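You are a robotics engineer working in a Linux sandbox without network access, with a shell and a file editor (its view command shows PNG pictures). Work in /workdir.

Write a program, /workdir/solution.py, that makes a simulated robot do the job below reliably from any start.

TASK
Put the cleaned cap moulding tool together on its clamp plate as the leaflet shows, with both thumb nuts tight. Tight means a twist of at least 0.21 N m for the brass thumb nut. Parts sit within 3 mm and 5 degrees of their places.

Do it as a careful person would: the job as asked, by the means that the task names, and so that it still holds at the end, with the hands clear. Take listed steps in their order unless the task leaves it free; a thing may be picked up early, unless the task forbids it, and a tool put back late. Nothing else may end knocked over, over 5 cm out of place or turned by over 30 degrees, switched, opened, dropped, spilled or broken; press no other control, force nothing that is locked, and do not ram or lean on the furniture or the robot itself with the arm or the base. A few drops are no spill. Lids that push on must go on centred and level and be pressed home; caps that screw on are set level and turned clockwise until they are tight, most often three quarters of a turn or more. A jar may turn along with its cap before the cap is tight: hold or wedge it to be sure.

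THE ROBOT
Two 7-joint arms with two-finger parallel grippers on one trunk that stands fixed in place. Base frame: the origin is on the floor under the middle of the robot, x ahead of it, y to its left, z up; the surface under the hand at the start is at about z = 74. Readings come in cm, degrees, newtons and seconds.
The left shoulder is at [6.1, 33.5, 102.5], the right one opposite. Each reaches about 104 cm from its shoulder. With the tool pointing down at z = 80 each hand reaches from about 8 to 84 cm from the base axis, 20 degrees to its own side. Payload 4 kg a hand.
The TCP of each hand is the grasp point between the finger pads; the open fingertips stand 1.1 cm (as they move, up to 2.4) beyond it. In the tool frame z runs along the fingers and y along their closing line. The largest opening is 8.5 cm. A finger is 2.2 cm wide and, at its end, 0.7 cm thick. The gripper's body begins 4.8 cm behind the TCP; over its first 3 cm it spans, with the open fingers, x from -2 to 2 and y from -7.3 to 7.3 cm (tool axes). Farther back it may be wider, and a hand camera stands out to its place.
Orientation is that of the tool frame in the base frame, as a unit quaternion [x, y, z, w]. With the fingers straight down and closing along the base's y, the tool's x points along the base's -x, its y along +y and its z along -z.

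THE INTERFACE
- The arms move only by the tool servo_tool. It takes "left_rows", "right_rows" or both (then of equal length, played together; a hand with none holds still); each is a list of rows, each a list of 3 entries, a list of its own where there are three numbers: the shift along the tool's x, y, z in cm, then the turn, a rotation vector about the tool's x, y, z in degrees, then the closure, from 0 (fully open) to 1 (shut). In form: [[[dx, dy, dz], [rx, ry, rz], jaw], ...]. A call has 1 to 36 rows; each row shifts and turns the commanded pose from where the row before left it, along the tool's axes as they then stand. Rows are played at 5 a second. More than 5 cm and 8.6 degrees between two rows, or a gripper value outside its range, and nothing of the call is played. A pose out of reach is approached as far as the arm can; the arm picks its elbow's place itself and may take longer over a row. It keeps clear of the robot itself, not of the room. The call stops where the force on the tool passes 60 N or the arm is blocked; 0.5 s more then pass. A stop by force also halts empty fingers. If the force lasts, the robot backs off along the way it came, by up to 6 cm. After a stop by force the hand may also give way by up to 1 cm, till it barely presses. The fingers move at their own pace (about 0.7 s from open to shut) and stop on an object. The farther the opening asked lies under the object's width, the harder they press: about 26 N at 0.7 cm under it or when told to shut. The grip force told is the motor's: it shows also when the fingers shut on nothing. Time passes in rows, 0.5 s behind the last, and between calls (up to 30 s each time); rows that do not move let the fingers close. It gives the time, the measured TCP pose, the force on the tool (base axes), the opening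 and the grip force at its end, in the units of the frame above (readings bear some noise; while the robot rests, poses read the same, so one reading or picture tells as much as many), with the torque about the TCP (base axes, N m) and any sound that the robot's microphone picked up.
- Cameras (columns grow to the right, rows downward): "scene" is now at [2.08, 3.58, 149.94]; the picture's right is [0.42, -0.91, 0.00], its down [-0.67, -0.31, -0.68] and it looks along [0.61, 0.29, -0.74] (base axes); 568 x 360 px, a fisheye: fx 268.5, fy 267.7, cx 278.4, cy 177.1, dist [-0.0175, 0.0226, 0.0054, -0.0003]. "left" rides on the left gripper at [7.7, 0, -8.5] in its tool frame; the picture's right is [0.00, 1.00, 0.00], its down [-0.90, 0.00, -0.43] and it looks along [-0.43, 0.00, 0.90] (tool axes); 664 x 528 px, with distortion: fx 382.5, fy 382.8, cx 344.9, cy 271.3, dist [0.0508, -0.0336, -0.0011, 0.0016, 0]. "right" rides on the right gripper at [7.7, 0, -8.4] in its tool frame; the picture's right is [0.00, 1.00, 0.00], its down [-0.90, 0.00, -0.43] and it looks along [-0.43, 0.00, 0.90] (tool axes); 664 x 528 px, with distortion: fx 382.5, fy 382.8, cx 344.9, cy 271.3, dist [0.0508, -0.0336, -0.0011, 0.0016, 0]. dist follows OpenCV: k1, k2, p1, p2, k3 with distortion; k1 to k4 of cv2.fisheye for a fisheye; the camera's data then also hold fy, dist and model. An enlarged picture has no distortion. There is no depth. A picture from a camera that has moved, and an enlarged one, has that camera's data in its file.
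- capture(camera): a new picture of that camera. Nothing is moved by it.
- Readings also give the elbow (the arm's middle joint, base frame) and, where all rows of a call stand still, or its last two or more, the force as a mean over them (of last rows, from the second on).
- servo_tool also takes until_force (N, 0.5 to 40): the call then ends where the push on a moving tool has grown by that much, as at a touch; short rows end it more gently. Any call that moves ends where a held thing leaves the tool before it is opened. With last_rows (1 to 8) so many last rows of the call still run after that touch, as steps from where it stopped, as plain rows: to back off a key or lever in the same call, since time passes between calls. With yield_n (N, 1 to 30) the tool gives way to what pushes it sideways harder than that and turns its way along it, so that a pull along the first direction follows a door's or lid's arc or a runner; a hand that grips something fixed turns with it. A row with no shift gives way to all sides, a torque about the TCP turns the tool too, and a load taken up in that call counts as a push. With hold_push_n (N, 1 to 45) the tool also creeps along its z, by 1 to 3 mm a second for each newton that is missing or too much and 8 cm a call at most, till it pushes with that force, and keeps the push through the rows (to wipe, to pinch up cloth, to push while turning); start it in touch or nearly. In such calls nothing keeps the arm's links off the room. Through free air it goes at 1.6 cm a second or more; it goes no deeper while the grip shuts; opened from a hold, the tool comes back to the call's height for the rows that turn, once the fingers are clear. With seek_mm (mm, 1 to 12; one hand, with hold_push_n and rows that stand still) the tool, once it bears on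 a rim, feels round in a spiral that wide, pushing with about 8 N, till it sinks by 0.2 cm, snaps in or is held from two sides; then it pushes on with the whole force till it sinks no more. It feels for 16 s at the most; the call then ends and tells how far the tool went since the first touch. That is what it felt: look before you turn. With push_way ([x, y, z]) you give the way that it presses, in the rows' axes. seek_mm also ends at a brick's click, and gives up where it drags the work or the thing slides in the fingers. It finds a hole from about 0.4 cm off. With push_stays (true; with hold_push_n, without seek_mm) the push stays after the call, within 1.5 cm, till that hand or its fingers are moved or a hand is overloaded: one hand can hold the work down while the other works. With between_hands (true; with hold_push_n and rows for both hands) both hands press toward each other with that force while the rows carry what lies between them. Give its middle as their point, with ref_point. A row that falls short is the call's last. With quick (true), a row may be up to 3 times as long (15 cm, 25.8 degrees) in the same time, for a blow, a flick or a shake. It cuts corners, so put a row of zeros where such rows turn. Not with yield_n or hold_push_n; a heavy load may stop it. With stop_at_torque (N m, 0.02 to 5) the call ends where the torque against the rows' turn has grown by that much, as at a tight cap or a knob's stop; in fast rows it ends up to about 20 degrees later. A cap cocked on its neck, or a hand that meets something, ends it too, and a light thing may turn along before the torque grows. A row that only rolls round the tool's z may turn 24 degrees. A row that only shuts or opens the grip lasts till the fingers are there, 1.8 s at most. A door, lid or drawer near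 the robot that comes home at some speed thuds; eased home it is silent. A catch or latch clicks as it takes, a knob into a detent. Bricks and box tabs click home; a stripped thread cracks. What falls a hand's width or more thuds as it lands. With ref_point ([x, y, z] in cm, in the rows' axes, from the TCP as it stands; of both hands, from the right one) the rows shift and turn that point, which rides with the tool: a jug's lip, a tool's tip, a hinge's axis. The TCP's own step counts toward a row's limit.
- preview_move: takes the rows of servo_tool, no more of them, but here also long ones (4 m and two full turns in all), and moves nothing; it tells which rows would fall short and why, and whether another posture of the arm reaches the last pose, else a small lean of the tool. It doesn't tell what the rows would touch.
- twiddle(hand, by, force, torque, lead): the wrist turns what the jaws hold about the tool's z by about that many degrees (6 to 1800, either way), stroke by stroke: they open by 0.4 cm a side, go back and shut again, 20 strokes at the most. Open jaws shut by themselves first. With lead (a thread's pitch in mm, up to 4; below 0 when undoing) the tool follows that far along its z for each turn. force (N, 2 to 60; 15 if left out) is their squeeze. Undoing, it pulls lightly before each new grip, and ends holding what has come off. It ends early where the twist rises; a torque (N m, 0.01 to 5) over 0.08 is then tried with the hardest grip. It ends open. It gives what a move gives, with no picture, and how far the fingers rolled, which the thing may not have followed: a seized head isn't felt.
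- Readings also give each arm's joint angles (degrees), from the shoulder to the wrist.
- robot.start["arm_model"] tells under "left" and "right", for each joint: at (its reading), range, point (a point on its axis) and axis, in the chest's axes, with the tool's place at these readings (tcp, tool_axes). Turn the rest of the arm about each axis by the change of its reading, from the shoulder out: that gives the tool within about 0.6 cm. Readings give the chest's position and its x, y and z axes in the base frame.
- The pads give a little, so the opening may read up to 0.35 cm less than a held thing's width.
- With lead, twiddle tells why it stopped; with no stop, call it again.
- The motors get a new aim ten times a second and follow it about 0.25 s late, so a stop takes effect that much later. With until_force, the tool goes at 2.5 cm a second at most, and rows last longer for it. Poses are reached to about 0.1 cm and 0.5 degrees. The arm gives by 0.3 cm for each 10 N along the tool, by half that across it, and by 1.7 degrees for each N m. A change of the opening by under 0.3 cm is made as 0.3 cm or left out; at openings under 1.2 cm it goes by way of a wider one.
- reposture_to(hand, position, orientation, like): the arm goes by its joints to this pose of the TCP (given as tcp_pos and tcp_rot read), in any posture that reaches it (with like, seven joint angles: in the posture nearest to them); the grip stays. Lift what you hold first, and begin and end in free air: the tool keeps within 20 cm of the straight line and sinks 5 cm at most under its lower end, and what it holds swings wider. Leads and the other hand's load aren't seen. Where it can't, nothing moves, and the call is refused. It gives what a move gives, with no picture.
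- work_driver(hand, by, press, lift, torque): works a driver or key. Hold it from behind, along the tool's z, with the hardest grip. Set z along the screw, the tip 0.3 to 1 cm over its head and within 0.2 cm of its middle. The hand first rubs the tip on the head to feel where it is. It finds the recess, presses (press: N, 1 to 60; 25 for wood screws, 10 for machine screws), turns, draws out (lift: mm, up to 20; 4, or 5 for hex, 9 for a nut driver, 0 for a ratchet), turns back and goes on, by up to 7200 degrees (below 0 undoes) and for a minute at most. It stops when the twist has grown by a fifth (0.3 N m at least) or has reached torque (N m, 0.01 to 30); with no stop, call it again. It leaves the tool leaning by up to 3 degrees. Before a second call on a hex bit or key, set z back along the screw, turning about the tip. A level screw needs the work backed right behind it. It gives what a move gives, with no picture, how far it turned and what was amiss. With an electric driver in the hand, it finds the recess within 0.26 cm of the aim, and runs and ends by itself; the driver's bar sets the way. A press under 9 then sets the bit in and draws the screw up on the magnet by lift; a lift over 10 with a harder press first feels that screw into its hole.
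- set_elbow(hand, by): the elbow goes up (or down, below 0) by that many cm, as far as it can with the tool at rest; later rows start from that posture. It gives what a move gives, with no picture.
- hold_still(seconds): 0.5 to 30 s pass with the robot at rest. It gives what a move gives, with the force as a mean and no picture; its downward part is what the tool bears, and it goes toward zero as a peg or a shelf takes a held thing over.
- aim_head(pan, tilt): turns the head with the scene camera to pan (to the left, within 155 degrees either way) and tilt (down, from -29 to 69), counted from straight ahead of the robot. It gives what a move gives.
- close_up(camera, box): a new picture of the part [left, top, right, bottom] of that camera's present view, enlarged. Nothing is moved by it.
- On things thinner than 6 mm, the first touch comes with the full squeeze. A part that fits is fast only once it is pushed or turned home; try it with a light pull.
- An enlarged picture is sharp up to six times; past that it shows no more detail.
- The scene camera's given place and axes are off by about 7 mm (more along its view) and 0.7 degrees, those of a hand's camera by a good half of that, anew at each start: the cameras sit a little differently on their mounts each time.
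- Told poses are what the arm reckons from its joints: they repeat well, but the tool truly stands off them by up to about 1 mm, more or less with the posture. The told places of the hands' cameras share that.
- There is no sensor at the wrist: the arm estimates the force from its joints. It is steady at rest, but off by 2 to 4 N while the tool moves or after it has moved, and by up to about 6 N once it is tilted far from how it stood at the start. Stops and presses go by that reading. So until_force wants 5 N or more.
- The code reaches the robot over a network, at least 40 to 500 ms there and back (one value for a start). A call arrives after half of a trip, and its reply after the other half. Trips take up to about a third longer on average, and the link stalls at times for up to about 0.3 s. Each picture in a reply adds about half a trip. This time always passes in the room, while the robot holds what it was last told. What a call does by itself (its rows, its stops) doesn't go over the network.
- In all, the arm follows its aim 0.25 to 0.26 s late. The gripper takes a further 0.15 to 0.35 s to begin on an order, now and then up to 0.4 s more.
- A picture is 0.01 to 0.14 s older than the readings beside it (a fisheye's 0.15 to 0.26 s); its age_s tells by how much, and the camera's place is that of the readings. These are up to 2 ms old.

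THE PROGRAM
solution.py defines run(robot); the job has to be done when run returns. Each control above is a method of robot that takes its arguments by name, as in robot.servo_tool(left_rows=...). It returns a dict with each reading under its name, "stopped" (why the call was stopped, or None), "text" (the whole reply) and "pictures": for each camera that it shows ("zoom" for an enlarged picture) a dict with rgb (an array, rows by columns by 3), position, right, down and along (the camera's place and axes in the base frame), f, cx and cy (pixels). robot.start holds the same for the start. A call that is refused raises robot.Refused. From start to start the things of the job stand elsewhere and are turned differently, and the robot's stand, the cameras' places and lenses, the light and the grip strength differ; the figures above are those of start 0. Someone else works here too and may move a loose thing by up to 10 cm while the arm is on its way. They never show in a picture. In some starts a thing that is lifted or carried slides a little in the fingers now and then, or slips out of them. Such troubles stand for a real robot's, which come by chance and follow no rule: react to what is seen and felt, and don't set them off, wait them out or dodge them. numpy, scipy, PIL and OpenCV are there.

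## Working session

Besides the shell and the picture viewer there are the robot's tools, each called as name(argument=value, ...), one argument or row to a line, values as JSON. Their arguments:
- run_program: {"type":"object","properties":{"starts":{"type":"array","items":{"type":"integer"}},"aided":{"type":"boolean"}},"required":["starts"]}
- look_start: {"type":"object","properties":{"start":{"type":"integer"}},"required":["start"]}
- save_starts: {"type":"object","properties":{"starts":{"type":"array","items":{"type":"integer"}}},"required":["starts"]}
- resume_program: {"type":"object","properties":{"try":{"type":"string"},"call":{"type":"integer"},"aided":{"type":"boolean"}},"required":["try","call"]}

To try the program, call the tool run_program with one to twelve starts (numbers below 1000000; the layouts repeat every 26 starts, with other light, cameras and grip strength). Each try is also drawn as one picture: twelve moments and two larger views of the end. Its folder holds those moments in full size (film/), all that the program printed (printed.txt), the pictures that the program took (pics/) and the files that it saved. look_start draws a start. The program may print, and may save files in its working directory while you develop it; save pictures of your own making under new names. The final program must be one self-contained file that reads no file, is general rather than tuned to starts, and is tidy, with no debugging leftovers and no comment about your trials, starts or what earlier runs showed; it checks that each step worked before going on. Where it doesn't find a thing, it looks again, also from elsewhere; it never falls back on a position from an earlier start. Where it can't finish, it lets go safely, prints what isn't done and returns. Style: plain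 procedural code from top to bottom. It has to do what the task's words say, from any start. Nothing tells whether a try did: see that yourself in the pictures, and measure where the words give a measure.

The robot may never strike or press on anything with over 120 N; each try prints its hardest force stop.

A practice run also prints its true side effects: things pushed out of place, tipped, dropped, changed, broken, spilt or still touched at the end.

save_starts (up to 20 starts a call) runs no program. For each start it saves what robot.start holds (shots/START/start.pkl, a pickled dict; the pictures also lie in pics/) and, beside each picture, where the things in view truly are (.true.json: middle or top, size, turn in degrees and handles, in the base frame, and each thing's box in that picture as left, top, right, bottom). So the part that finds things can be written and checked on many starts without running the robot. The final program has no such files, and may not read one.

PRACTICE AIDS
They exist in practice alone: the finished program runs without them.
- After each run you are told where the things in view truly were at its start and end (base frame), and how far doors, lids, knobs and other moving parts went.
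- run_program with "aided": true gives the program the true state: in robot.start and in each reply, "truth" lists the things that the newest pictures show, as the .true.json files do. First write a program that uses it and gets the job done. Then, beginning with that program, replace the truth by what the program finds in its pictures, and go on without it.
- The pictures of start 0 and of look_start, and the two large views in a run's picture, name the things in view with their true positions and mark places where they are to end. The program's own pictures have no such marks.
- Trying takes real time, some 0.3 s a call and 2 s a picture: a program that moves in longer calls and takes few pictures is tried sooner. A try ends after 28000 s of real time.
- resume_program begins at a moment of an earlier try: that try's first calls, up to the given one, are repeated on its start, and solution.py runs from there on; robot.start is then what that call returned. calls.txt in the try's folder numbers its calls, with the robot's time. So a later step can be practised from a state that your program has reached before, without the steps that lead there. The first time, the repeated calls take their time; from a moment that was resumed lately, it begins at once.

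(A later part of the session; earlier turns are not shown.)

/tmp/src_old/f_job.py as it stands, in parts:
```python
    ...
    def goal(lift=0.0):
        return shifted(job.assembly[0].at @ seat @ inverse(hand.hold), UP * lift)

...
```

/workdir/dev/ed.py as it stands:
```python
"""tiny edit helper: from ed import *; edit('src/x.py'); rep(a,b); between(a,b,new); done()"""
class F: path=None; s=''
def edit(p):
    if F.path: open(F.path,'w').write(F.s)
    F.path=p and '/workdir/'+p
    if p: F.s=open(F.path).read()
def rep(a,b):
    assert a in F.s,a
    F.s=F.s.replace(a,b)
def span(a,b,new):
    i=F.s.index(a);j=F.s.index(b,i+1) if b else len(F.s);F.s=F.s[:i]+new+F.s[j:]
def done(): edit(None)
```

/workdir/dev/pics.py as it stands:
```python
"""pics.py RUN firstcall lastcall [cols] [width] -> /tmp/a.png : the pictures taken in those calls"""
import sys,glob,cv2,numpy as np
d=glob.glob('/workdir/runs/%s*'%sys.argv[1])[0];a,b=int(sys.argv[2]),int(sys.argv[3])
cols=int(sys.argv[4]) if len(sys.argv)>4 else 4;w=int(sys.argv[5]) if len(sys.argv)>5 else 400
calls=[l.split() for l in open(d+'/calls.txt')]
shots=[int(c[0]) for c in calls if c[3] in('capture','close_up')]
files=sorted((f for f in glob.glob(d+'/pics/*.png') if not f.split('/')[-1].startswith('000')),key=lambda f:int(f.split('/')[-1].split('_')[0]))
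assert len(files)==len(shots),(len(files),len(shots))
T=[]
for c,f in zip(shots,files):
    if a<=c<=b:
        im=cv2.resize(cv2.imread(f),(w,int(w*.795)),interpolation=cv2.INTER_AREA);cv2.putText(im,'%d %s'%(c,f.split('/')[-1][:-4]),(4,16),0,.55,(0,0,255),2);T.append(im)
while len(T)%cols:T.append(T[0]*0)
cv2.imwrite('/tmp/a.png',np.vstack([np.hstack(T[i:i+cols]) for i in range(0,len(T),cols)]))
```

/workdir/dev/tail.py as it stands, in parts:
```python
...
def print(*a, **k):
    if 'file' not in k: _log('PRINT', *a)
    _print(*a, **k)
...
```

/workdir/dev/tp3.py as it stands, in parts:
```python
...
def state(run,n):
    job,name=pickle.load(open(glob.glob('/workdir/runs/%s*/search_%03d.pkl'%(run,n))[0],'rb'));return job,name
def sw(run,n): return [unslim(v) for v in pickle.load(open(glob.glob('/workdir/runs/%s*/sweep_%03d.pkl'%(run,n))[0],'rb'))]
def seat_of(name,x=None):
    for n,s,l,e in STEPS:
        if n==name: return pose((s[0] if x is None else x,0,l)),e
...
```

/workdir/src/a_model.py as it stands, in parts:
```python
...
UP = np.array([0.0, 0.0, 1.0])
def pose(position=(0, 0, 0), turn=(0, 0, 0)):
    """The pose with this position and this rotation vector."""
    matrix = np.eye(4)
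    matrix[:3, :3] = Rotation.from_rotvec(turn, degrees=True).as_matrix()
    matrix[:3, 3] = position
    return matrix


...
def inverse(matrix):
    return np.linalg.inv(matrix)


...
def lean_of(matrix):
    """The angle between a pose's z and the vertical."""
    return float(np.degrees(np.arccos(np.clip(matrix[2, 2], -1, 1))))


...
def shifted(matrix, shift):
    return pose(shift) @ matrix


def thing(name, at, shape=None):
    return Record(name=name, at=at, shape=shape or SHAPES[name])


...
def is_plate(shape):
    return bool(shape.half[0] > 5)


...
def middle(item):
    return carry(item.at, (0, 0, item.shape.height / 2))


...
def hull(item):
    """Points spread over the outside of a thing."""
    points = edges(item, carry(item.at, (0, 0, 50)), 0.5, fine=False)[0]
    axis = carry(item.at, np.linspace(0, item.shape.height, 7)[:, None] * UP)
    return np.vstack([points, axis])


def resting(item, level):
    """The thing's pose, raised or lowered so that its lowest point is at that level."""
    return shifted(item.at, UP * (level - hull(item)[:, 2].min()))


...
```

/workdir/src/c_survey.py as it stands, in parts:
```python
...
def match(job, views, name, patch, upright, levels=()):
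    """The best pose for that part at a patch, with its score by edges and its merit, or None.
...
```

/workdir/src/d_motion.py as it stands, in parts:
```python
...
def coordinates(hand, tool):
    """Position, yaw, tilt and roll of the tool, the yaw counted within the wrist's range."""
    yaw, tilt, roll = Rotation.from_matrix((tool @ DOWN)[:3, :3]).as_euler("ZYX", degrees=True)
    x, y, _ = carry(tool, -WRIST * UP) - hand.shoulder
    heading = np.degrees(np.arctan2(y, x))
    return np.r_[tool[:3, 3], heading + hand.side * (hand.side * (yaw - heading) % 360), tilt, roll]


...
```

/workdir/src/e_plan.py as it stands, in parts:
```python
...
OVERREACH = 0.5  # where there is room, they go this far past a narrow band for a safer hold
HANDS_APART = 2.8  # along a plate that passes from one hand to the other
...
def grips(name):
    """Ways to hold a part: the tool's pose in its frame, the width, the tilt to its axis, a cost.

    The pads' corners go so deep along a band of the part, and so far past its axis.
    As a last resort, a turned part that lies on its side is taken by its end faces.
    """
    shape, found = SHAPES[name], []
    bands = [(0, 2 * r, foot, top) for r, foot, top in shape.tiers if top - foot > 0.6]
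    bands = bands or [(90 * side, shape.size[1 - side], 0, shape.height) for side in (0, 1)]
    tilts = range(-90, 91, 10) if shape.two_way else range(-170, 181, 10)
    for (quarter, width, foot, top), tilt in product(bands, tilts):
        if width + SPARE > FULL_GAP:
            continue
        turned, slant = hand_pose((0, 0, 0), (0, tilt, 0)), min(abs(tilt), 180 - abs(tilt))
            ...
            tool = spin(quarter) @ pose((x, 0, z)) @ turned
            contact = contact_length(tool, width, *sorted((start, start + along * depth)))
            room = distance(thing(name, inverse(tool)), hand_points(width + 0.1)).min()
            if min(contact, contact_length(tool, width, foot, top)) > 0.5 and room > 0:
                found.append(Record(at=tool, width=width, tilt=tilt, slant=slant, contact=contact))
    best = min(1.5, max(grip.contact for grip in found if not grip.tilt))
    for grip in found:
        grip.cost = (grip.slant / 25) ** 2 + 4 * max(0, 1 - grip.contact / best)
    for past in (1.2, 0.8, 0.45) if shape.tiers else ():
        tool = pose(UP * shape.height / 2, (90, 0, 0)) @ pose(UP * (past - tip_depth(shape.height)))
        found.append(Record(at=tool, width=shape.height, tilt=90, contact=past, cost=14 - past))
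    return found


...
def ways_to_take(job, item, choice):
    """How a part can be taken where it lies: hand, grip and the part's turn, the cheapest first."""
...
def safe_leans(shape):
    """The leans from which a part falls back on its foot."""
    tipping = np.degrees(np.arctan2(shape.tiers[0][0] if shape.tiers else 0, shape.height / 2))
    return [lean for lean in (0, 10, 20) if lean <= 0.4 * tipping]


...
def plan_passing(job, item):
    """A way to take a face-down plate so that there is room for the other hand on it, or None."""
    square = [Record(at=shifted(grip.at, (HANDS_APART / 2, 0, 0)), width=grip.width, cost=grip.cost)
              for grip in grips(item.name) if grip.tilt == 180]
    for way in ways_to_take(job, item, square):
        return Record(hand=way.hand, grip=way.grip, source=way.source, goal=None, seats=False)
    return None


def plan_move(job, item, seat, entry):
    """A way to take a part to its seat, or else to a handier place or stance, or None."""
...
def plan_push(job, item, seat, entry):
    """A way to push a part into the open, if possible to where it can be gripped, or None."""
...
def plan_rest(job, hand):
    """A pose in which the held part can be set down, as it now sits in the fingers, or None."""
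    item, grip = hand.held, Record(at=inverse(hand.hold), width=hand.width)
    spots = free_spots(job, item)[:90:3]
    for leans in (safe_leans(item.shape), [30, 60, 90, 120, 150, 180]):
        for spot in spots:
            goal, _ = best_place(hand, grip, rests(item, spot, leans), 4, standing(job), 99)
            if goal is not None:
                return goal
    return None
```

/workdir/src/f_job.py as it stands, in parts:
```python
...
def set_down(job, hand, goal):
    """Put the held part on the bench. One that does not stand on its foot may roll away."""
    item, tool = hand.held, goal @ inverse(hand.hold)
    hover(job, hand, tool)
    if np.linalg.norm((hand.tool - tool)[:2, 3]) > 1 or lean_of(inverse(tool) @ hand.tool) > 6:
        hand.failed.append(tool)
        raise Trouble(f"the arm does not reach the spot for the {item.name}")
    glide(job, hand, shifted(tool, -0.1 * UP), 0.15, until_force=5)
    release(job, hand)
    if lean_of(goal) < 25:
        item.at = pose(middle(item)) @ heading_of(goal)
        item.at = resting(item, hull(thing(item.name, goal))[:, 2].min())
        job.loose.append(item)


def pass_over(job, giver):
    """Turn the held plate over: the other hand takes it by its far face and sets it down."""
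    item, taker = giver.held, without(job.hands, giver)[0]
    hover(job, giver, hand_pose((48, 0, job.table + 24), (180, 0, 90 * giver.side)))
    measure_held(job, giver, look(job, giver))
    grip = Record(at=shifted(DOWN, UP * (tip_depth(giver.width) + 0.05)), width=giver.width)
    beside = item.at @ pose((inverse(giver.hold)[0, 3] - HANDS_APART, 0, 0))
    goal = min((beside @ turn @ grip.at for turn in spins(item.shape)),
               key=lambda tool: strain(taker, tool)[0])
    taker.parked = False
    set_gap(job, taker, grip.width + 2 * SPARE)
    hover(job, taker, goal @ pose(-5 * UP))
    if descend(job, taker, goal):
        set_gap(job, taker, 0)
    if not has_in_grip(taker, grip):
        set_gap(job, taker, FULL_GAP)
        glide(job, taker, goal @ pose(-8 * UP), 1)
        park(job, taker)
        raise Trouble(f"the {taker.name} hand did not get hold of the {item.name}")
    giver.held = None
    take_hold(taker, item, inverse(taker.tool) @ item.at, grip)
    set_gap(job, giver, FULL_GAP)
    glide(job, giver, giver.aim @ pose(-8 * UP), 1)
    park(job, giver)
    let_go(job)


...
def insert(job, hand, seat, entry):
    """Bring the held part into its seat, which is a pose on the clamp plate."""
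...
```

```bash
cd /workdir; cut -c1-230 runs/027_start16/log.txt | grep -v "fit measure_assembly"; python dev/pics.py 027_start16 0 999 6 220
```

```text
  68    0.0 == part 3 ejector plate 0.0 cpu 1
  68    0.0 PICK for passing ejector plate [53.67 28.59 76.55] left
  71  140.9   fit locate           ejector plate  q0.89 d(tool) [-0.   -0.03 -0.01] r [-0.   -0.04 -0.08] px/cm 31
  74  147.0   gap 4.99 w 5 hold err [-0.08  0.    0.07] elbow [35.31, 36.79, 132.39] J [-6.3, 45.0, -20.9, 98.5, 23.0, 40.8, 63.0]
  74  147.0 INVERT ejector plate
  76  153.0   fit measure_held     ejector plate  q0.80 d(tool) [-0.01 -0.02  0.04] r [-0.01 -0.    0.34] px/cm 28
  76  153.0   fit measure_held     ejector plate  q0.81 d(tool) [-0.01 -0.02  0.  ] r [-0.01  0.03  0.35] px/cm 28
  76  153.0   hold moved [-0.01 -0.02  0.04] [-0.01 -0.    0.34]
  80  165.7    level hand right gap 4.99 at [45.31 -3.24 97.73] F [-2.5, 2.2, -5.5] [1.2, -6.6, 3.0] M [0.11, -0.14, 0.53] [-0.63, -0.77, 0.46] J [-27.8, 60.9, -38.1, 115.5, -75.6, 60.0, 74.6]
  83  167.5    level hand left gap 8.53 at [48.   -0.1  97.81] F [-2.3, 2.5, -0.4] [1.2, -5.9, 2.0] M [0.02, -0.06, 0.43] [-0.66, -0.69, 0.45] J [-29.6, 68.3, -51.2, 110.5, -71.5, 46.6, 68.7]
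  85  175.7 SETDOWN ejector plate [40.19 -0.83 73.92] lean 0
  87  186.6     servo_tool {'until_force': 5} STOP stopped in row 10 (right hand): the force on the tool changed by as much as was asked; the | F [0.1, -0.6, 2.7] M [-0.27, -0.21, -0.06] z [40.29, -2.1, 76.3] gap 4.99 | 
  87  186.6   release ejector plate in frame [-4.02 23.93 -1.28] F [0.1, -0.6, 2.7] gap 4.99
  89  189.8 inverted at [40.27 -0.89 74.46]
  89  189.8 SEARCH ejector plate [40.27 -0.89 74.46]
 107  228.2   INSPECT [40.28 -0.78 74.44] (array([40.28, -0.81, 74.48]), 0, 0.75, 0.82)
 107  228.2   found [(array([40.28, -0.81, 74.48]), 0, 0.82)]
 107  228.2 PICK ejector plate [40.28 -0.81 74.48] lean 0 left cost 1.7 k1.0 t0 [90.1  0. ] -> [64.2  3.2 78.8 90.1 -0.   0. ]
 111  245.2   fit locate           ejector plate  q0.72 d(tool) [-0.03  0.02 -0.04] r [ 0.   -0.08 -0.13] px/cm 31
 111  245.2 PRINT Trying again: the ejector plate lies otherwise than it seemed from afar.
 111  245.2 PICK for passing ejector plate [40.32 -0.72 74.53] left
 114  247.8   fit locate           ejector plate  q0.91 d(tool) [ 0.   -0.02 -0.03] r [ 0.   -0.05 -0.  ] px/cm 32
 117  253.6   gap 4.99 w 5 hold err [ 0.06  0.   -0.01] elbow [34.6, 18.91, 129.89] J [27.3, 49.8, -29.6, 96.3, 33.4, 43.1, 16.5]
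 119  259.6   fit measure_held     ejector plate  q0.75 d(tool) [-0.07 -0.03  0.05] r [ 0.01 -0.17  0.13] px/cm 27
 119  259.6   fit measure_held     ejector plate  q0.76 d(tool) [-0.02 -0.03  0.01] r [ 0.01 -0.29  0.13] px/cm 27
 119  259.6   hold moved [-0.07 -0.03  0.05] [ 0.01 -0.17  0.13]
 123  272.4    level hand right gap 4.99 at [45.35 -3.4  97.83] F [-1.5, 0.7, -5.7] [3.1, -6.9, 2.3] M [0.04, -0.25, 0.29] [-0.5, -0.66, 0.8] J [-12.5, 53.0, -14.6, 116.2, -84.0, 79.3, 77.7]
 126  274.4    level hand left gap 8.53 at [48.06  0.04 97.86] F [-1.9, 0.8, -0.4] [2.6, -6.3, 2.2] M [-0.04, -0.24, 0.21] [-0.74, -0.6, 0.68] J [-38.2, 85.7, -73.6, 110.0, -39.7, 24.9, 44.0]
 128  282.6 SETDOWN ejector plate [40.19 -0.83 73.92] lean 0
 130  293.6     servo_tool {'until_force': 5} STOP stopped in row 11 (right hand): the force on the tool changed by as much as was asked; the | F [0.6, -1.4, 0.9] M [0.18, -0.17, -0.14] z [40.32, -2.14, 76.2] gap 4.99 | 
 130  293.6   release ejector plate in frame [-3.98 23.89 -1.24] F [0.6, -1.4, 0.9] gap 4.99
 132  296.6 PICK ejector plate [40.3  -0.85 74.42] lean 0 left cost 1.8 k1.0 t0 [90.1 -0. ] -> [64.2  3.2 78.8 90.1 -0.   0. ]
 136  306.2   fit locate           ejector plate  q0.89 d(tool) [-0.01 -0.01 -0.07] r [ 0.   -0.12 -0.29] px/cm 30
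 139  311.9   gap 4.99 w 5 hold err [-0.07  0.    0.02] elbow [38.39, 23.11, 127.39] J [18.2, 54.3, -44.0, 97.7, 48.3, 49.3, 5.4]
 141  315.1   fit measure_held     ejector plate  q0.86 d(tool) [ 0.02 -0.04 -0.07] r [ 0.01  0.25 -0.03] px/cm 29
 141  315.1   fit measure_held     ejector plate  q0.87 d(tool) [-0.03 -0.04  0.03] r [ 0.01  0.34 -0.02] px/cm 29
 141  315.1   hold moved [ 0.03 -0.04 -0.07] [ 0.01  0.25 -0.03]
 144  325.6   release ejector plate in frame [-0.02 -0.04  1.39] F [0.3, -0.6, -0.9] gap 4.99
 147  329.6   fit height_over_seat ejector plate  q0.85 d(tool) [ 0.01  0.04 -0.05] r [ 0.01 -0.18 -0.  ] px/cm 33
 147  329.6   SEAT ejector plate 0.050813561457289325
 147  329.6 PICK for passing core plate [63.15 28.61 76.83] left
 150  334.2   fit locate           core plate     q0.80 d(tool) [ 0.01  0.   -0.04] r [ 0.    0.02 -0.02] px/cm 21
 153  339.8   gap 5.6 w 5.6 hold err [0.06 0.   0.08] elbow [40.88, 44.61, 122.98] J [-17.2, 61.5, -47.9, 75.7, 46.7, 63.0, 53.7]
 153  339.8 INVERT core plate
 155  345.8   fit measure_held     core plate     q0.54 d(tool) [-0.05 -0.    0.03] r [ 0.01 -0.24  0.04] px/cm 28
 155  345.8   fit measure_held     core plate     q0.49 d(tool) [-0.01  0.   -0.04] r [ 0.   -0.35 -0.03] px/cm 27
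 155  345.8   hold moved [-0.05 -0.    0.03] [ 0.01 -0.24  0.04]
 159  358.8    level hand right gap 5.6 at [45.31 -2.59 97.94] F [-1.9, 1.5, -5.9] [2.8, -6.6, 1.4] M [0.02, -0.15, 0.38] [-0.45, -0.77, 0.83] J [0.6, 51.1, 2.2, 117.6, -90.1, 91.6, 78.9]
 162  360.6    level hand left gap 8.53 at [47.98  0.09 97.98] F [-2.7, 0.4, -1.7] [2.7, -6.5, 1.8] M [-0.14, -0.03, 0.46] [-0.61, -0.68, 0.72] J [-39.1, 89.6, -78.2, 109.8, -25.8, 22.2, 31.6]
 164  368.8 SETDOWN core plate [40.22 -0.86 73.92] lean 0
 166  379.4   release core plate in frame [-3.98 24.02 -1.25] F [-0.9, -0.6, 5.4] gap 5.6
 168  382.6 inverted at [40.21 -0.87 74.76]
 168  382.6 SEARCH core plate [40.21 -0.87 74.76]
 186  425.6   INSPECT [40.22 -0.69 74.77] (array([40.22, -0.71, 74.78]), 0, 0.68, 0.74)
 186  425.6   found [(array([40.22, -0.71, 74.78]), 0, 0.74)]
 186  425.6 PICK core plate [40.22 -0.71 74.78] lean 0 left cost 0.5 k1.6 t0 [90. -0.] -> [64.2  3.1 82.7 90.1 -0.   0. ]
 190  444.8   fit locate           core plate     q0.56 d(tool) [ 0.03 -0.01 -0.02] r [ 0.01  0.11 -0.1 ] px/cm 22
 190  444.8 PRINT trouble the core plate lies otherwise than it seemed from afar
 190  444.8 PICK for passing core plate [40.3 -0.5 74.8] left
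 193  447.5   fit locate           core plate     q0.89 d(tool) [ 0.02 -0.   -0.05] r [-0.   -0.06  0.02] px/cm 21
 196  453.1   gap 5.6 w 5.6 hold err [ 0.    0.   -0.05] elbow [40.61, 24.0, 124.69] J [15.9, 58.7, -52.0, 95.9, 55.5, 54.8, 0.5]
 198  459.0   fit measure_held     core plate     q0.69 d(tool) [-0.03 -0.03  0.03] r [ 0.02 -0.05  0.03] px/cm 28
 198  459.0   fit measure_held     core plate     q0.67 d(tool) [ 0.01 -0.03 -0.02] r [0.01 0.02 0.03] px/cm 28
 198  459.0   hold moved [-0.03 -0.03  0.03] [ 0.02 -0.05  0.03]
 202  472.0    level hand right gap 5.6 at [45.19 -2.35 97.88] F [-2.6, 1.7, -6.7] [2.4, -7.2, 3.7] M [-0.35, -0.35, 0.49] [-0.47, -0.64, 0.57] J [3.3, 51.6, 5.4, 116.9, -90.4, 94.4, 78.5]
 205  474.0    level hand left gap 8.53 at [47.95  0.06 97.95] F [-2.9, 1.7, -1.4] [3.1, -6.4, 3.1] M [-0.24, -0.2, 0.47] [-0.68, -0.58, 0.65] J [-39.8, 95.8, -84.9, 110.1, -0.6, 19.4, 8.6]
 207  482.2 SETDOWN core plate [40.23 -1.26 79.17] lean 30
 209  493.6   release core plate in frame [-4.37 24.01  3.81] F [-0.5, -1.4, -0.7] gap 5.6
 211  496.8 PRINT The tool is assembled and both thumb nuts are tight.
 212  500.8 end cpu 76Traceback (most recent call last):
  File "/workdir/dev/pics.py", line 8, in <module>
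    assert len(files)==len(shots),(len(files),len(shots))
           ^^^^^^^^^^^^^^^^^^^^^^
AssertionError: (38, 59)
```

View /workdir/runs/027_start16/film.png

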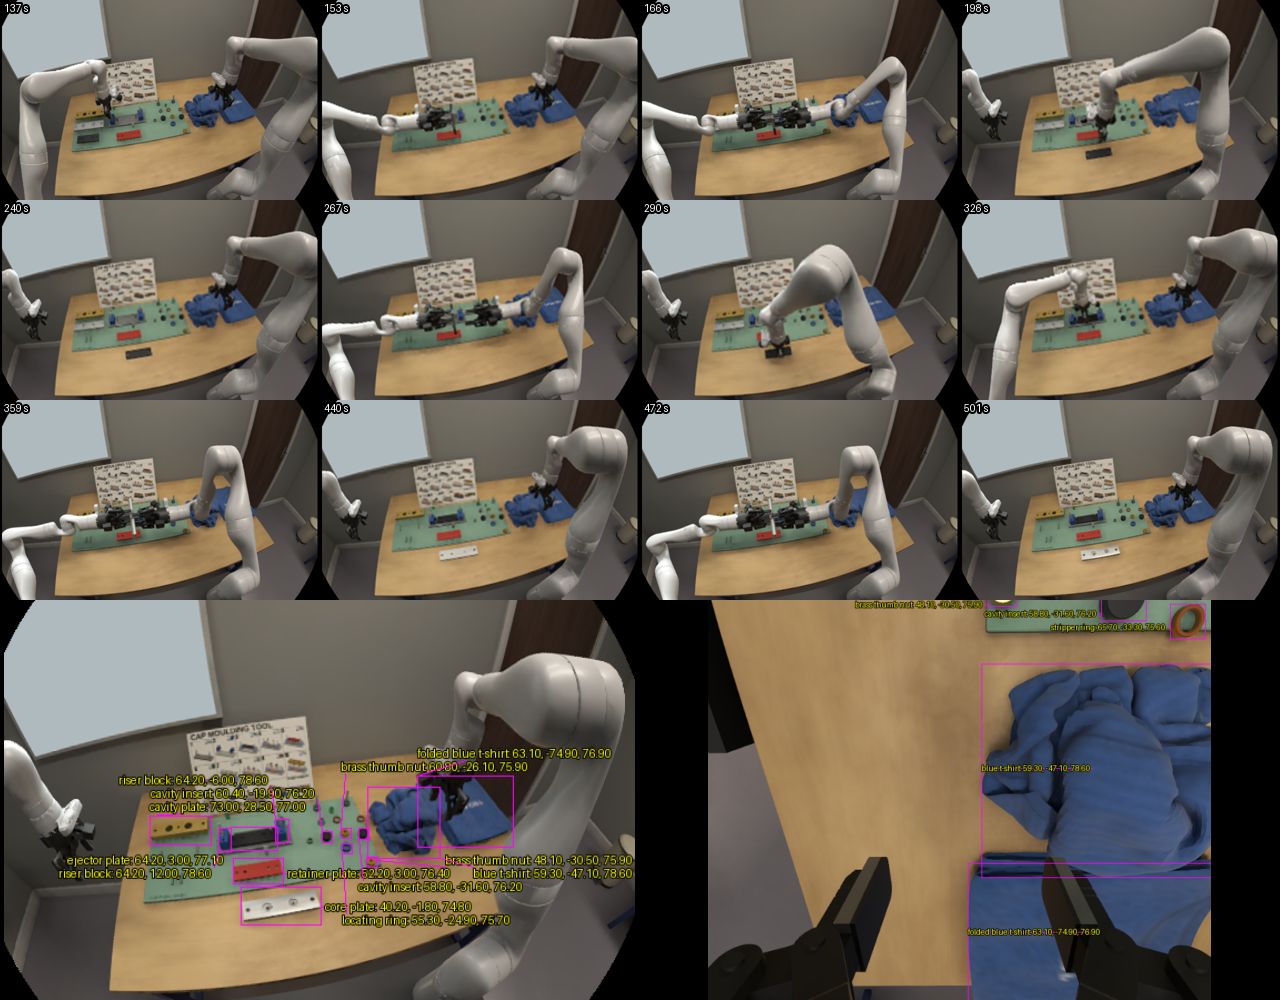

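```bash
cd /workdir; python - <<'E'
import sys;sys.path.insert(0,'dev')
from ed import *
edit('src/e_plan.py')
rep('''    for leans in (safe_leans(item.shape), [30, 60, 90, 120, 150, 180]):
        for spot in spots:
''','''    safe, others = safe_leans(item.shape), [30, 60, 90, 120, 150, 180]
    for leans, height in ((safe, 0), (safe, OVERREACH), (others, 0)):
        for spot in shifted(np.reshape(spots, (-1, 4, 4)), UP * height):
''')
edit('src/f_job.py')
rep('''        item.at = resting(item, hull(thing(item.name, goal))[:, 2].min())
''','''        on_mat = hull(thing(item.name, goal))[:, 2].min() > job.table + 1
        item.at = resting(item, job.table + on_mat * job.mat.shape.height)
''')
done()
E
grep -h "DROP\|found\|FAILED\|SEAT.*None" runs/01[6789]*/log.txt runs/02[0-3]*/log.txt | cut -c1-150 | awk '{$2="";print}' | head -150
```

```text
199  found [(array([ 69.99, -15.22, 76.17]), 0, 0.83), (array([ 65.07, -13.56, 76.21]), 0, 0.82)]
311  found [(array([50.72, -8.15, 76.13]), 0, 0.92), (array([ 42.97, -34.35, 74.97]), 180, 0.93)]
338  found [(array([50.72, -8.15, 76.13]), 0, 0.92), (array([ 44.99, -23.73, 74.97]), 180, 0.89)]
363  found [(array([50.72, -8.15, 76.13]), 0, 0.92), (array([44.28, -9.03, 74.91]), 180, 0.92)]
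392  found [(array([50.72, -8.15, 76.13]), 0, 0.92), (array([40.59, -0.82, 75.72]), 90, 0.63)]
269  found [(array([76.61, -6.43, 76.85]), 0, 0.69)]
196  found [(array([71.73, -3.94, 76.16]), 0, 0.86), (array([ 55.91, -25.79, 76.22]), 0, 0.95)]
322  found [(array([ 53.38, -21.82, 75.88]), 0, 0.95), (array([ 45.82, -33.79, 75.21]), 50, 0.73)]
119  DROP retainer plate route 7 8 [55.2 2.96 85.51]
138  found [(array([55.27, 2.96, 76.14]), 13, 0.9)]
159  found [(array([57.14, -1.3 , 75.55]), 0, 1.0)]
159  PRINT Trying again: no grip was found for the retainer plate.
177  found [(array([57.13, -1.29, 75.57]), 0, 1.0)]
177  PRINT Trying again: no grip was found for the retainer plate.
195  found [(array([57.12, -1.3 , 75.56]), 0, 1.01)]
195  PRINT Trying again: no grip was found for the retainer plate.
213  found [(array([57.13, -1.3 , 75.58]), 0, 1.0)]
213  PRINT Trying again: no grip was found for the retainer plate.
231  found [(array([57.11, -1.29, 75.56]), 0, 1.0)]
231  PRINT Trying again: no grip was found for the retainer plate.
249  found [(array([57.13, -1.29, 75.58]), 0, 1.0)]
249  PRINT Trying again: no grip was found for the retainer plate.
267  found [(array([57.12, -1.3 , 75.58]), 0, 1.0)]
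267  PRINT Trying again: no grip was found for the retainer plate.
285  found [(array([57.14, -1.3 , 75.55]), 0, 1.0)]
285  PRINT Trying again: no grip was found for the retainer plate.
285  FAILED retainer plate the retainer plate could not be fitted
44  DROP riser block route 10 11 [64.2 -5.94 89.41]
195  DROP core insert route 14 15 [64.08 6.6 86.17]
207  DROP stripper ring over 22 22 [64.15 -0.54 85.51]
248  DROP sprue bush route 7 12 [70.18 -0.48 86.56]
267  found [(array([74.95, 1.09, 75.98]), 90, 0.56)]
297  found [(array([50. , -9.01, 75.98]), 90, 0.48)]
318  DROP cavity insert route 14 18 [68.8 -6.91 87.1 ]
337  found [(array([ 59.98, -21.66, 76.22]), 0, 0.87), (array([72.87, -3.91, 76.21]), 180, 0.72)]
372  found [(array([72.85, -3.91, 76.19]), 180, 0.7)]
372  PRINT Trying again: no grip was found for the cavity insert.
390  found [(array([72.85, -3.93, 76.2 ]), 180, 0.7)]
418  found [(array([52.02, -8.96, 76.85]), 91, 0.57)]
44  DROP riser block over 15 15 [ 64.19 -15.93 89.34]
70  found [(array([54.81, 2.84, 77.14]), 0, 0.91)]
93  DROP ejector plate route 9 13 [54.53 1.62 81. ]
112  found [(array([55.88, -1.45, 76.59]), 23, 0.86)]
112  PRINT Trying again: no grip was found for the ejector plate.
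130  found [(array([55.88, -1.46, 76.66]), 24, 0.87)]
130  PRINT Trying again: no grip was found for the ejector plate.
148  found [(array([55.9 , -1.45, 76.64]), 24, 0.87)]
148  PRINT Trying again: no grip was found for the ejector plate.
166  found [(array([55.9 , -1.46, 76.63]), 24, 0.87)]
166  PRINT Trying again: no grip was found for the ejector plate.
184  found [(array([55.9 , -1.45, 76.65]), 24, 0.87)]
184  PRINT Trying again: no grip was found for the ejector plate.
202  found [(array([55.91, -1.46, 76.6 ]), 24, 0.85)]
202  PRINT Trying again: no grip was found for the ejector plate.
220  found [(array([55.89, -1.44, 76.6 ]), 24, 0.87)]
220  PRINT Trying again: no grip was found for the ejector plate.
238  found [(array([55.88, -1.46, 76.61]), 24, 0.87)]
238  PRINT Trying again: no grip was found for the ejector plate.
256  found [(array([55.88, -1.45, 76.67]), 24, 0.87)]
256  PRINT Trying again: no grip was found for the ejector plate.
256  FAILED ejector plate the ejector plate could not be fitted
93  DROP ejector pin over 17 17 [64.03 -0.49 84.12]
97  SEAT ejector pin None
99  SEAT ejector pin None
117  found [(array([ 73.95, -19.89, 78.3 ]), 0, 0.63), (array([74.6 , 0.03, 74.62]), 89, 0.5)]
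134  PRINT Trying again: no grip was found for the ejector pin.
152  found [(array([73.97, 0.1 , 75.79]), 92, 0.42)]
173  found [(array([74.17, 0.12, 75.68]), 93, 0.59)]
180  DROP ejector pin route 8 27 [71.43 1.37 79.87]
199  found [(array([70.53, 0.12, 75.82]), 92, 0.49)]
227  found [(array([42.22, 0.87, 74.52]), 94, 0.7)]
249  found [(array([42.19, 1. , 74.51]), 91, 0.66)]
298  DROP return spring over 14 14 [64.11 -3.07 85.27]
310  DROP return spring over 11 11 [64.11 8.96 85.41]
321  DROP core plate over 15 15 [55.15 3.01 88.05]
340  found [(array([55.39, 3.07, 76.44]), 11, 0.86)]
362  DROP core insert over 12 12 [64.15 -0.58 86.1 ]
407  found [(array([ 69.78, -27.89, 75.55]), 0, 0.99), (array([ 58.13, -29.16, 75.57]), 0, 0.99)]
414  DROP stripper ring over 17 17 [64.17 -0.6 85.51]
425  DROP stripper ring route 4 18 [ 69.34 -25.24 78.45]
444  found [(array([ 68.62, -20.8 , 75.54]), 0, 0.99)]
481  DROP sprue bush route 4 12 [ 63.1 -12.93 82.68]
500  found [(array([ 63.22, -11.94, 76.79]), 0, 0.88)]
535  DROP cavity insert route 14 15 [64.09 6.62 88.06]
540  SEAT cavity insert None
542  SEAT cavity insert None
641  found []
641  PRINT Trying again: no cavity insert was found.
644  SEAT cavity insert None
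646  SEAT cavity insert None
754  found []
754  PRINT Trying again: no cavity insert was found.
757  SEAT cavity insert None
759  SEAT cavity insert None
858  found []
858  PRINT Trying again: no cavity insert was found.
861  SEAT cavity insert None
863  SEAT cavity insert None
962  found []
962  PRINT Trying again: no cavity insert was found.
965  SEAT cavity insert None
967  SEAT cavity insert None
1066  found []
1066  PRINT Trying again: no cavity insert was found.
1069  SEAT cavity insert None
1071  SEAT cavity insert None
1179  found []
1179  PRINT Trying again: no cavity insert was found.
1182  SEAT cavity insert None
1184  SEAT cavity insert None
1283  found []
1283  PRINT Trying again: no cavity insert was found.
1286  SEAT cavity insert None
1288  SEAT cavity insert None
1396  found []
1396  PRINT Trying again: no cavity insert was found.
1399  SEAT cavity insert None
1401  SEAT cavity insert None
1500  found []
1500  PRINT Trying again: no cavity insert was found.
1500  FAILED cavity insert the cavity insert could not be fitted
1508  DROP locating ring over 16 16 [64.12 2.89 87.65]
177  found [(array([57.15, -1.3 , 75.57]), 0, 1.0)]
199  found [(array([57.15, -1.29, 75.57]), 0, 1.0)]
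221  found [(array([57.14, -1.3 , 75.54]), 0, 1.0)]
243  found [(array([57.14, -1.31, 75.59]), 0, 1.0)]
265  found [(array([57.12, -1.29, 75.54]), 0, 1.0)]
287  found [(array([57.12, -1.29, 75.59]), 0, 1.0)]
309  found [(array([57.13, -1.31, 75.56]), 0, 1.0)]
331  found [(array([57.15, -1.3 , 75.59]), 0, 1.0)]
353  found [(array([57.14, -1.31, 75.6 ]), 0, 1.0)]
375  found [(array([57.13, -1.31, 75.57]), 0, 1.0)]
397  found [(array([57.13, -1.32, 75.58]), 0, 1.01)]
419  found [(array([57.13, -1.32, 75.54]), 0, 0.95)]
441  found [(array([57.13, -1.31, 75.58]), 0, 1.0)]
463  found [(array([57.13, -1.31, 75.58]), 0, 1.01)]
177  found [(array([57.14, -1.3 , 75.6 ]), 0, 1.0)]
201  found [(array([57.24, -1.44, 75.99]), 5, 0.69)]
177  found [(array([57.14, -1.29, 75.59]), 0, 1.0)]
201  found [(array([57. , -6.78, 75.58]), 0, 0.98)]
224  found [(array([56.99, -6.79, 75.56]), 0, 0.97)]
148  found [(array([55.89, -1.46, 76.65]), 23, 0.87)]
172  found [(array([56.45, 4.11, 76.49]), 20, 0.85)]
195  found [(array([57.04, 7.25, 76.42]), 17, 0.84)]
220  found [(array([57.22, 9.49, 75.68]), 0, 0.88)]
108  found [(array([ 69.63, -17.39, 78.35]), 0, 0.9)]
108  found [(array([ 72.81, -26.82, 78.41]), 0, 0.74)]
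```

```bash
cd /workdir; python - <<'E'
import sys;sys.path.insert(0,'dev')
from ed import *
edit('src/e_plan.py')
rep('''    As a last resort, a turned part that lies on its side is taken by its end faces.
''','''    As a last resort, a plate is taken off its middle and a turned part by its end faces.
''')
rep('''    for past in (1.2, 0.8, 0.45) if shape.tiers else ():''','''    offsets = [HANDS_APART / 2, *(shape.half[0] * np.array([0.4, 0.6, 0.8]))] * is_plate(shape)
    for grip, offset, side in product([grip for grip in found if not grip.slant], offsets, (-1, 1)):
        found.append(Record(at=shifted(grip.at, (side * offset, 0, 0)), width=grip.width,
                            tilt=grip.tilt, contact=grip.contact, cost=grip.cost + 2.5 * offset))
    for past in (1.2, 0.8, 0.45) if shape.tiers else ():''')
span('''    square = [Record(at=shifted(grip.at, (HANDS''','''        return Record(hand=way.hand, grip=way.grip, source=way.source, goal=None''','''    choice = [grip for grip in grips(item.name) if grip.tilt == 180 and abs(grip.at[0, 3]) > 1.2]
    for way in ways_to_take(job, item, choice):
''')
edit('src/f_job.py')
rep('''    beside = item.at @ pose((inverse(giver.hold)[0, 3] - HANDS_APART, 0, 0))
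''','''    taken = inverse(giver.hold)[0, 3]
    beside = item.at @ pose((np.sign(taken) * min(abs(taken) - HANDS_APART, 0), 0, 0))
''')
done()
E
ls runs/021_start10 runs/022_start13 | grep pkl | grep -v "^fit\|sweep" | tr '\n' ' '; cat dev/tp3.py; cut -c1-200 runs/021_start10/log.txt | head -30;  cut -c1-200 runs/022_start13/log.txt | head -40
```

```text
job_06.pkl search_159.pkl search_183.pkl search_206.pkl search_229.pkl job_03.pkl search_130.pkl search_153.pkl search_177.pkl search_201.pkl search_225.pkl import sys; sys.path.insert(0,'/workdir/dev')
from cu import *
def state(run,n):
    job,name=pickle.load(open(glob.glob('/workdir/runs/%s*/search_%03d.pkl'%(run,n))[0],'rb'));return job,name
def sw(run,n): return [unslim(v) for v in pickle.load(open(glob.glob('/workdir/runs/%s*/sweep_%03d.pkl'%(run,n))[0],'rb'))]
def seat_of(name,x=None):
    for n,s,l,e in STEPS:
        if n==name: return pose((s[0] if x is None else x,0,l)),e
def plans(job,item):
    t=time.time();ways=ways_to_take(job,item,grips(item.name));seat,e=seat_of(item.name)
    m=plan_seating(job,item,ways,seat,e);print('ways',len(ways),[round(w.cost,1) for w in ways[:3]],'seat',m and m.cost)
    if not m:
        m=plan_relay(job,item,ways);print('relay',m and (m.cost,m.hand.name,coordinates(m.hand,item.at@m.source@m.grip.at),m.goal[:3,3]))
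    if not m:
        p=plan_push(job,item,seat,e);print('push',p and (p.hand.name,coordinates(p.hand,p.start),p.shift))
    print('%.0fs'%(time.time()-t))
if __name__=='__main__':
    for run,n,s,at in (('018_start10',159,159,(57.1,-1.3,76)),('018_start13',130,130,(55.9,-1.4,77))):
        job,name=state(run,n);V=sw(run,s)
        item=max([match(job,V,name,pose(at,(0,0,90)),u) for u in (True,False)],key=lambda i:i.merit)
        print(name,middle(item),lean_of(item.at),item.merit);job.loose.append(item);plans(job,item)
    job,name=state('018_start9',542);V=[load('018_start9',n,'height_over_seat')[0] for n in (540,542)]
    seat,e=seat_of(name,3.6);home=job.assembly[0].at@seat;t=time.time()
    levels=(home[2,3]+np.arange(0,min(e-seat[2,3],2)+0.3,0.4)).tolist()
    for u in (True,False):
        item=match(job,V,name,shifted(home,UP*(SHAPES[name].height+.5)),u,levels);print(middle(item),lean_of(item.at),item.score,item.merit,distances(known(job),hull(item),1).min(),time.time()-t)
    job.loose.append(item);plans(job,item)
 159    0.0 == part 6 retainer plate 0.0 cpu 0
 159    0.0 SEARCH retainer plate [57.14 -1.3  75.55]
 177  332.0   INSPECT [57.16 -1.32 75.54] (array([57.14, -1.29, 75.59]), 0, 0.91, 1.0)
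 177  332.0   found [(array([57.14, -1.29, 75.59]), 0, 1.0)]
 177  332.0 PUSH retainer plate [57.14 -1.29 75.59] ('right', array([  56.9,    7.9,   77.9, -178.7,   -0. ,    0. ]), array([  0.22, -10.  ,   0.  ]))
 182  366.6     servo_tool {'until_force': 25} STOP stopped in row 25 (right hand): the force on the tool changed by as much as was asked; the | F [0.1, 2.1, -0.5] M [0.31, -0.08, -0.02] z [56.59, 0.9
 183  367.4 PRINT Trying again: the retainer plate could not be gripped where it lay.
 183  367.4 SEARCH retainer plate [56.77 -7.26 75.82]
 201  388.6   INSPECT [56.99 -6.77 75.53] (array([57.  , -6.78, 75.58]), 0, 0.89, 0.98)
 201  388.6   found [(array([57.  , -6.78, 75.58]), 0, 0.98)]
 201  388.6 PUSH retainer plate [57.   -6.78 75.58] ('right', array([  56.5,    2.4,   78.1, -177.2,   -0. ,    0. ]), array([ 0.29, -5.99,  0.  ]))
 205  416.3     servo_tool {'until_force': 25} STOP stopped in row 11 (right hand): the force on the tool changed by as much as was asked; the | F [1.0, 0.3, -0.1] M [0.25, 0.08, -0.01] z [56.55, 0.89
 206  417.3 PRINT Trying again: the retainer plate could not be gripped where it lay.
 206  417.3 SEARCH retainer plate [56.95 -7.3  75.92]
 224  438.9   INSPECT [56.97 -6.77 75.52] (array([56.99, -6.79, 75.56]), 0, 0.89, 0.97)
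 224  438.9   found [(array([56.99, -6.79, 75.56]), 0, 0.97)]
 224  438.9 PUSH retainer plate [56.99 -6.79 75.56] ('right', array([  56.6,    2.4,   78.1, -177.4,    0. ,    0. ]), array([ 0.28, -5.99,  0.  ]))
 228  469.8     servo_tool {'until_force': 25} STOP stopped in row 11 (right hand): the force on the tool changed by as much as was asked; the | F [1.4, 1.8, 0.2] M [0.17, 0.02, -0.2] z [56.59, 0.89, 
 229  470.8 PRINT Trying again: the retainer plate could not be gripped where it lay.
 229  470.8 SEARCH retainer plate [56.97 -7.3  75.9 ]
 230  470.8 Traceback (most recent call last):
  File "solution.py", line 1986, in run
    try: _run(_Proxy(robot))
         ~~~~^^^^^^^^^^^^^^^
  File "solution.py", line 1879, in run
    fit_part(job, *to_do[0])
    ~~~~~~~~^^^^^^^^^^^^^^^^
  File "solution.py", line 1984, in fit_part
    return _fit(job, name, seat, *a)
  File "solution.py", line 1932, in f
 130    0.0 == part 3 ejector plate 0.0 cpu 1
 130    0.0 SEARCH ejector plate [55.88 -1.46 76.66]
 148  367.7   INSPECT [55.9  -1.44 76.66] (array([55.89, -1.46, 76.65]), 23, 0.87, 0.87)
 148  367.7   found [(array([55.89, -1.46, 76.65]), 23, 0.87)]
 148  367.7 PUSH ejector plate [55.89 -1.46 76.65] ('right', array([  56.8,  -10.7,   78.7, -179.8,  -20. ,    0. ]), array([-0.02,  6.  ,  0.  ]))
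 153  410.8 PRINT Trying again: the ejector plate could not be gripped where it lay.
 153  410.8 SEARCH ejector plate [55.96  4.5  76.77]
 172  450.0   INSPECT [56.48  4.1  76.48] (array([56.45,  4.11, 76.49]), 20, 0.85, 0.85)
 172  450.0   found [(array([56.45,  4.11, 76.49]), 20, 0.85)]
 172  450.0 PUSH ejector plate [56.45  4.11 76.49] ('left', array([56.4, -5.1, 78.9, 89.9, -0. ,  0. ]), array([0.01, 3.  , 0.  ]))
 177  479.7 PRINT Trying again: the ejector plate could not be gripped where it lay.
 177  479.7 SEARCH ejector plate [56.47  7.14 76.48]
 195  515.5   INSPECT [57.04  7.24 76.37] (array([57.04,  7.25, 76.42]), 17, 0.84, 0.84)
 195  515.5   found [(array([57.04,  7.25, 76.42]), 17, 0.84)]
 195  515.5 PUSH ejector plate [57.04  7.25 76.42] ('right', array([ 57.2,  -2. ,  77.9, -88.9,  -0. ,   0. ]), array([-0.06,  3.  ,  0.  ]))
 201  556.6 PRINT Trying again: the ejector plate could not be gripped where it lay.
 201  556.6 SEARCH ejector plate [57.03  9.42 76.45]
 220  581.6   INSPECT [57.21  9.47 75.67] (array([57.22,  9.49, 75.68]), 0, 0.8, 0.88)
 220  581.6   found [(array([57.22,  9.49, 75.68]), 0, 0.88)]
 220  581.6 PUSH ejector plate [57.22  9.49 75.68] ('left', array([56.9, 18.7, 78.4, 91.9, -0. ,  0. ]), array([ 0.1, -3. ,  0. ]))
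 225  606.3 PRINT Trying again: the ejector plate could not be gripped where it lay.
 225  606.3 SEARCH ejector plate [57.37  6.65 75.7 ]
 231  612.5 Traceback (most recent call last):
  File "solution.py", line 1986, in run
    try: _run(_Proxy(robot))
         ~~~~^^^^^^^^^^^^^^^
  File "solution.py", line 1879, in run
    fit_part(job, *to_do[0])
    ~~~~~~~~^^^^^^^^^^^^^^^^
  File "solution.py", line 1984, in fit_part
    return _fit(job, name, seat, *a)
  File "solution.py", line 1932, in f
    r = g(*a, **k)
  File "solution.py", line 1829, in fit_part
    home = missing and recover(job, name, seat, entry)
                       ~~~~~~~^^^^^^^^^^^^^^^^^^^^^^^^
  File "solution.py", line 1783, in recover
    item = search(job, name, seat, entry)
  File "solution.py", line 1959, in search
    return _search(job, name, *a)
```

```bash
cd /workdir; cat > /tmp/corr.py <<'E'
import sys; sys.path.insert(0,'/workdir/dev')
from tp3 import *
def chain(job,item):
    seat,e=seat_of(item.name)
    for k in range(4):
        t=time.time();m=plan_move(job,item,seat,e)
        if m:
            print('   move',m.hand.name,'seats' if m.seats else 'relay','grip x %.1f'%m.grip.at[0,3],coordinates(m.hand,item.at@m.source@m.grip.at),m.goal is not None and m.goal[:3,3],'%.0fs'%(time.time()-t));return
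        p=plan_push(job,item,seat,e);print('   push',p and (p.hand.name,coordinates(p.hand,p.start),p.shift),'%.0fs'%(time.time()-t))
        if not p: return
        item.at=shifted(item.at,p.shift)
for run,n,s,at in (('021_start10',159,159,(57.1,-1.3,76)),('021_start10',183,183,(57,-6.8,76)),('022_start13',130,130,(55.9,-1.4,77)),('022_start13',153,153,(56.5,4.1,76.5)),('022_start13',201,201,(57.2,9.5,75.7))):
    job,name=state(run,n)
    f=sorted(int(x[-7:-4]) for x in glob.glob('/workdir/runs/%s/sweep_*.pkl'%run) if int(x[-7:-4])>n)[1];V=sw(run,f)
    for h in job.hands: h.failed=getattr(h,'failed',[])
    item=max([match(job,V,name,pose(at,(0,0,90)),u) for u in (True,False)],key=lambda i:i.merit)
    print(name,middle(item),'lean %.0f'%lean_of(item.at),'%.2f'%item.merit,'clamp',job.assembly[0].at[:3,3]);job.loose.append(item);chain(job,item)
E
OMP_NUM_THREADS=1 python /tmp/corr.py
```

```text
retainer plate [57.14 -1.3  75.59] lean 0 0.99 clamp [64.21  2.99 75.2 ]
   push ('right', array([  57.34,  -10.5 ,   78.15, -178.75,   -0.  ,    0.  ]), array([-0.07,  3.  ,  0.  ])) 12s
   push ('right', array([  57.27,   -7.5 ,   78.15, -178.75,   -0.  ,    0.  ]), array([-0.07,  3.  ,  0.  ])) 12s
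   push ('right', array([  57.21,   -4.5 ,   78.15, -178.75,   -0.  ,    0.  ]), array([-0.13,  6.  ,  0.  ])) 5s
   move left relay grip x -5.8 [ 56.75  16.46  77.39 271.25   0.     0.  ] [40.21  0.99 73.9 ] 1s
retainer plate [57.   -6.77 75.58] lean 0 0.97 clamp [64.21  2.99 75.2 ]
   move right relay grip x 4.3 [ 57.21 -11.09  77.38 -87.19  -0.    -0.  ] [40.21  0.99 73.9 ] 2s
ejector plate [55.88 -1.46 76.61] lean 24 0.85 clamp [64.2  -6.94 75.16]
   push ('right', array([  56.77,  -10.67,   78.65, -179.82,  -20.  ,    0.  ]), array([-0.02,  6.  ,  0.  ])) 26s
   push ('right', array([  56.75,   -4.67,   78.65, -179.82,  -20.  ,    0.  ]), array([-0.01,  3.  ,  0.  ])) 5s
   move left relay grip x -1.4 [56.62  6.15 78.35 90.18  0.36 23.93] [40.2  -0.94 73.91] 2s
ejector plate [56.45  4.11 76.49] lean 20 0.85 clamp [64.2  -6.94 75.16]
   push ('right', array([ 56.43,  -5.09,  78.86, -90.12,  -0.  ,   0.  ]), array([0.01, 3.  , 0.  ])) 20s
   push ('left', array([56.48, 16.31, 78.36, 89.88, -0.  ,  0.  ]), array([-0.01, -3.  ,  0.  ])) 23s
   push ('right', array([ 56.43,  -5.09,  78.86, -90.12,  -0.  ,   0.  ]), array([0.01, 3.  , 0.  ])) 22s
   push ('left', array([56.48, 16.31, 78.36, 89.88, -0.  ,  0.  ]), array([-0.01, -3.  ,  0.  ])) 26s
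ejector plate [57.22  9.49 75.68] lean 0 0.87 clamp [64.2  -6.94 75.16]
   move left relay grip x -2.9 [57.32  6.61 77.38 91.95 -0.    0.  ] [40.2  -0.94 73.91] 2s
```

```bash
cd /workdir; ls runs/021_start10/pics | tr '\n' ' '; python - <<'E'
import cv2,glob,numpy as np
f=sorted(glob.glob('/workdir/runs/021_start10/pics/*.png'));g=sorted(glob.glob('/workdir/runs/022_start13/pics/*.png'))
T=[cv2.resize(cv2.imread(x),(430,342)) for x in (f[3],f[11],f[14],g[3],g[6],g[27])]
cv2.imwrite('/tmp/a.png',np.vstack([np.hstack(T[:3]),np.hstack(T[3:])]))
E
```

```text
190_zoom.json 190_zoom.png 193_left.json 193_left.png 195_left.json 195_left.png 197_left.json 197_left.png 199_left.json 199_left.png 202_left.json 202_left.png 205_left.json 205_left.png 207_zoom.json 207_zoom.png 209_zoom.json 209_zoom.png 220_right.json 220_right.png 222_right.json 222_right.png 224_right.json 224_right.png 226_right.json 226_right.png 229_right.json 229_right.png 231_right.json 231_right.png 233_zoom.json 233_zoom.png 235_zoom.json 235_zoom.png 244_right.json 244_right.png 246_right.json 246_right.png 248_right.json 248_right.png 250_right.json 250_right.png 254_right.json 254_right.png 256_right.json 256_right.png 258_zoom.json 258_zoom.png 260_zoom.json 260_zoom.png 
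```

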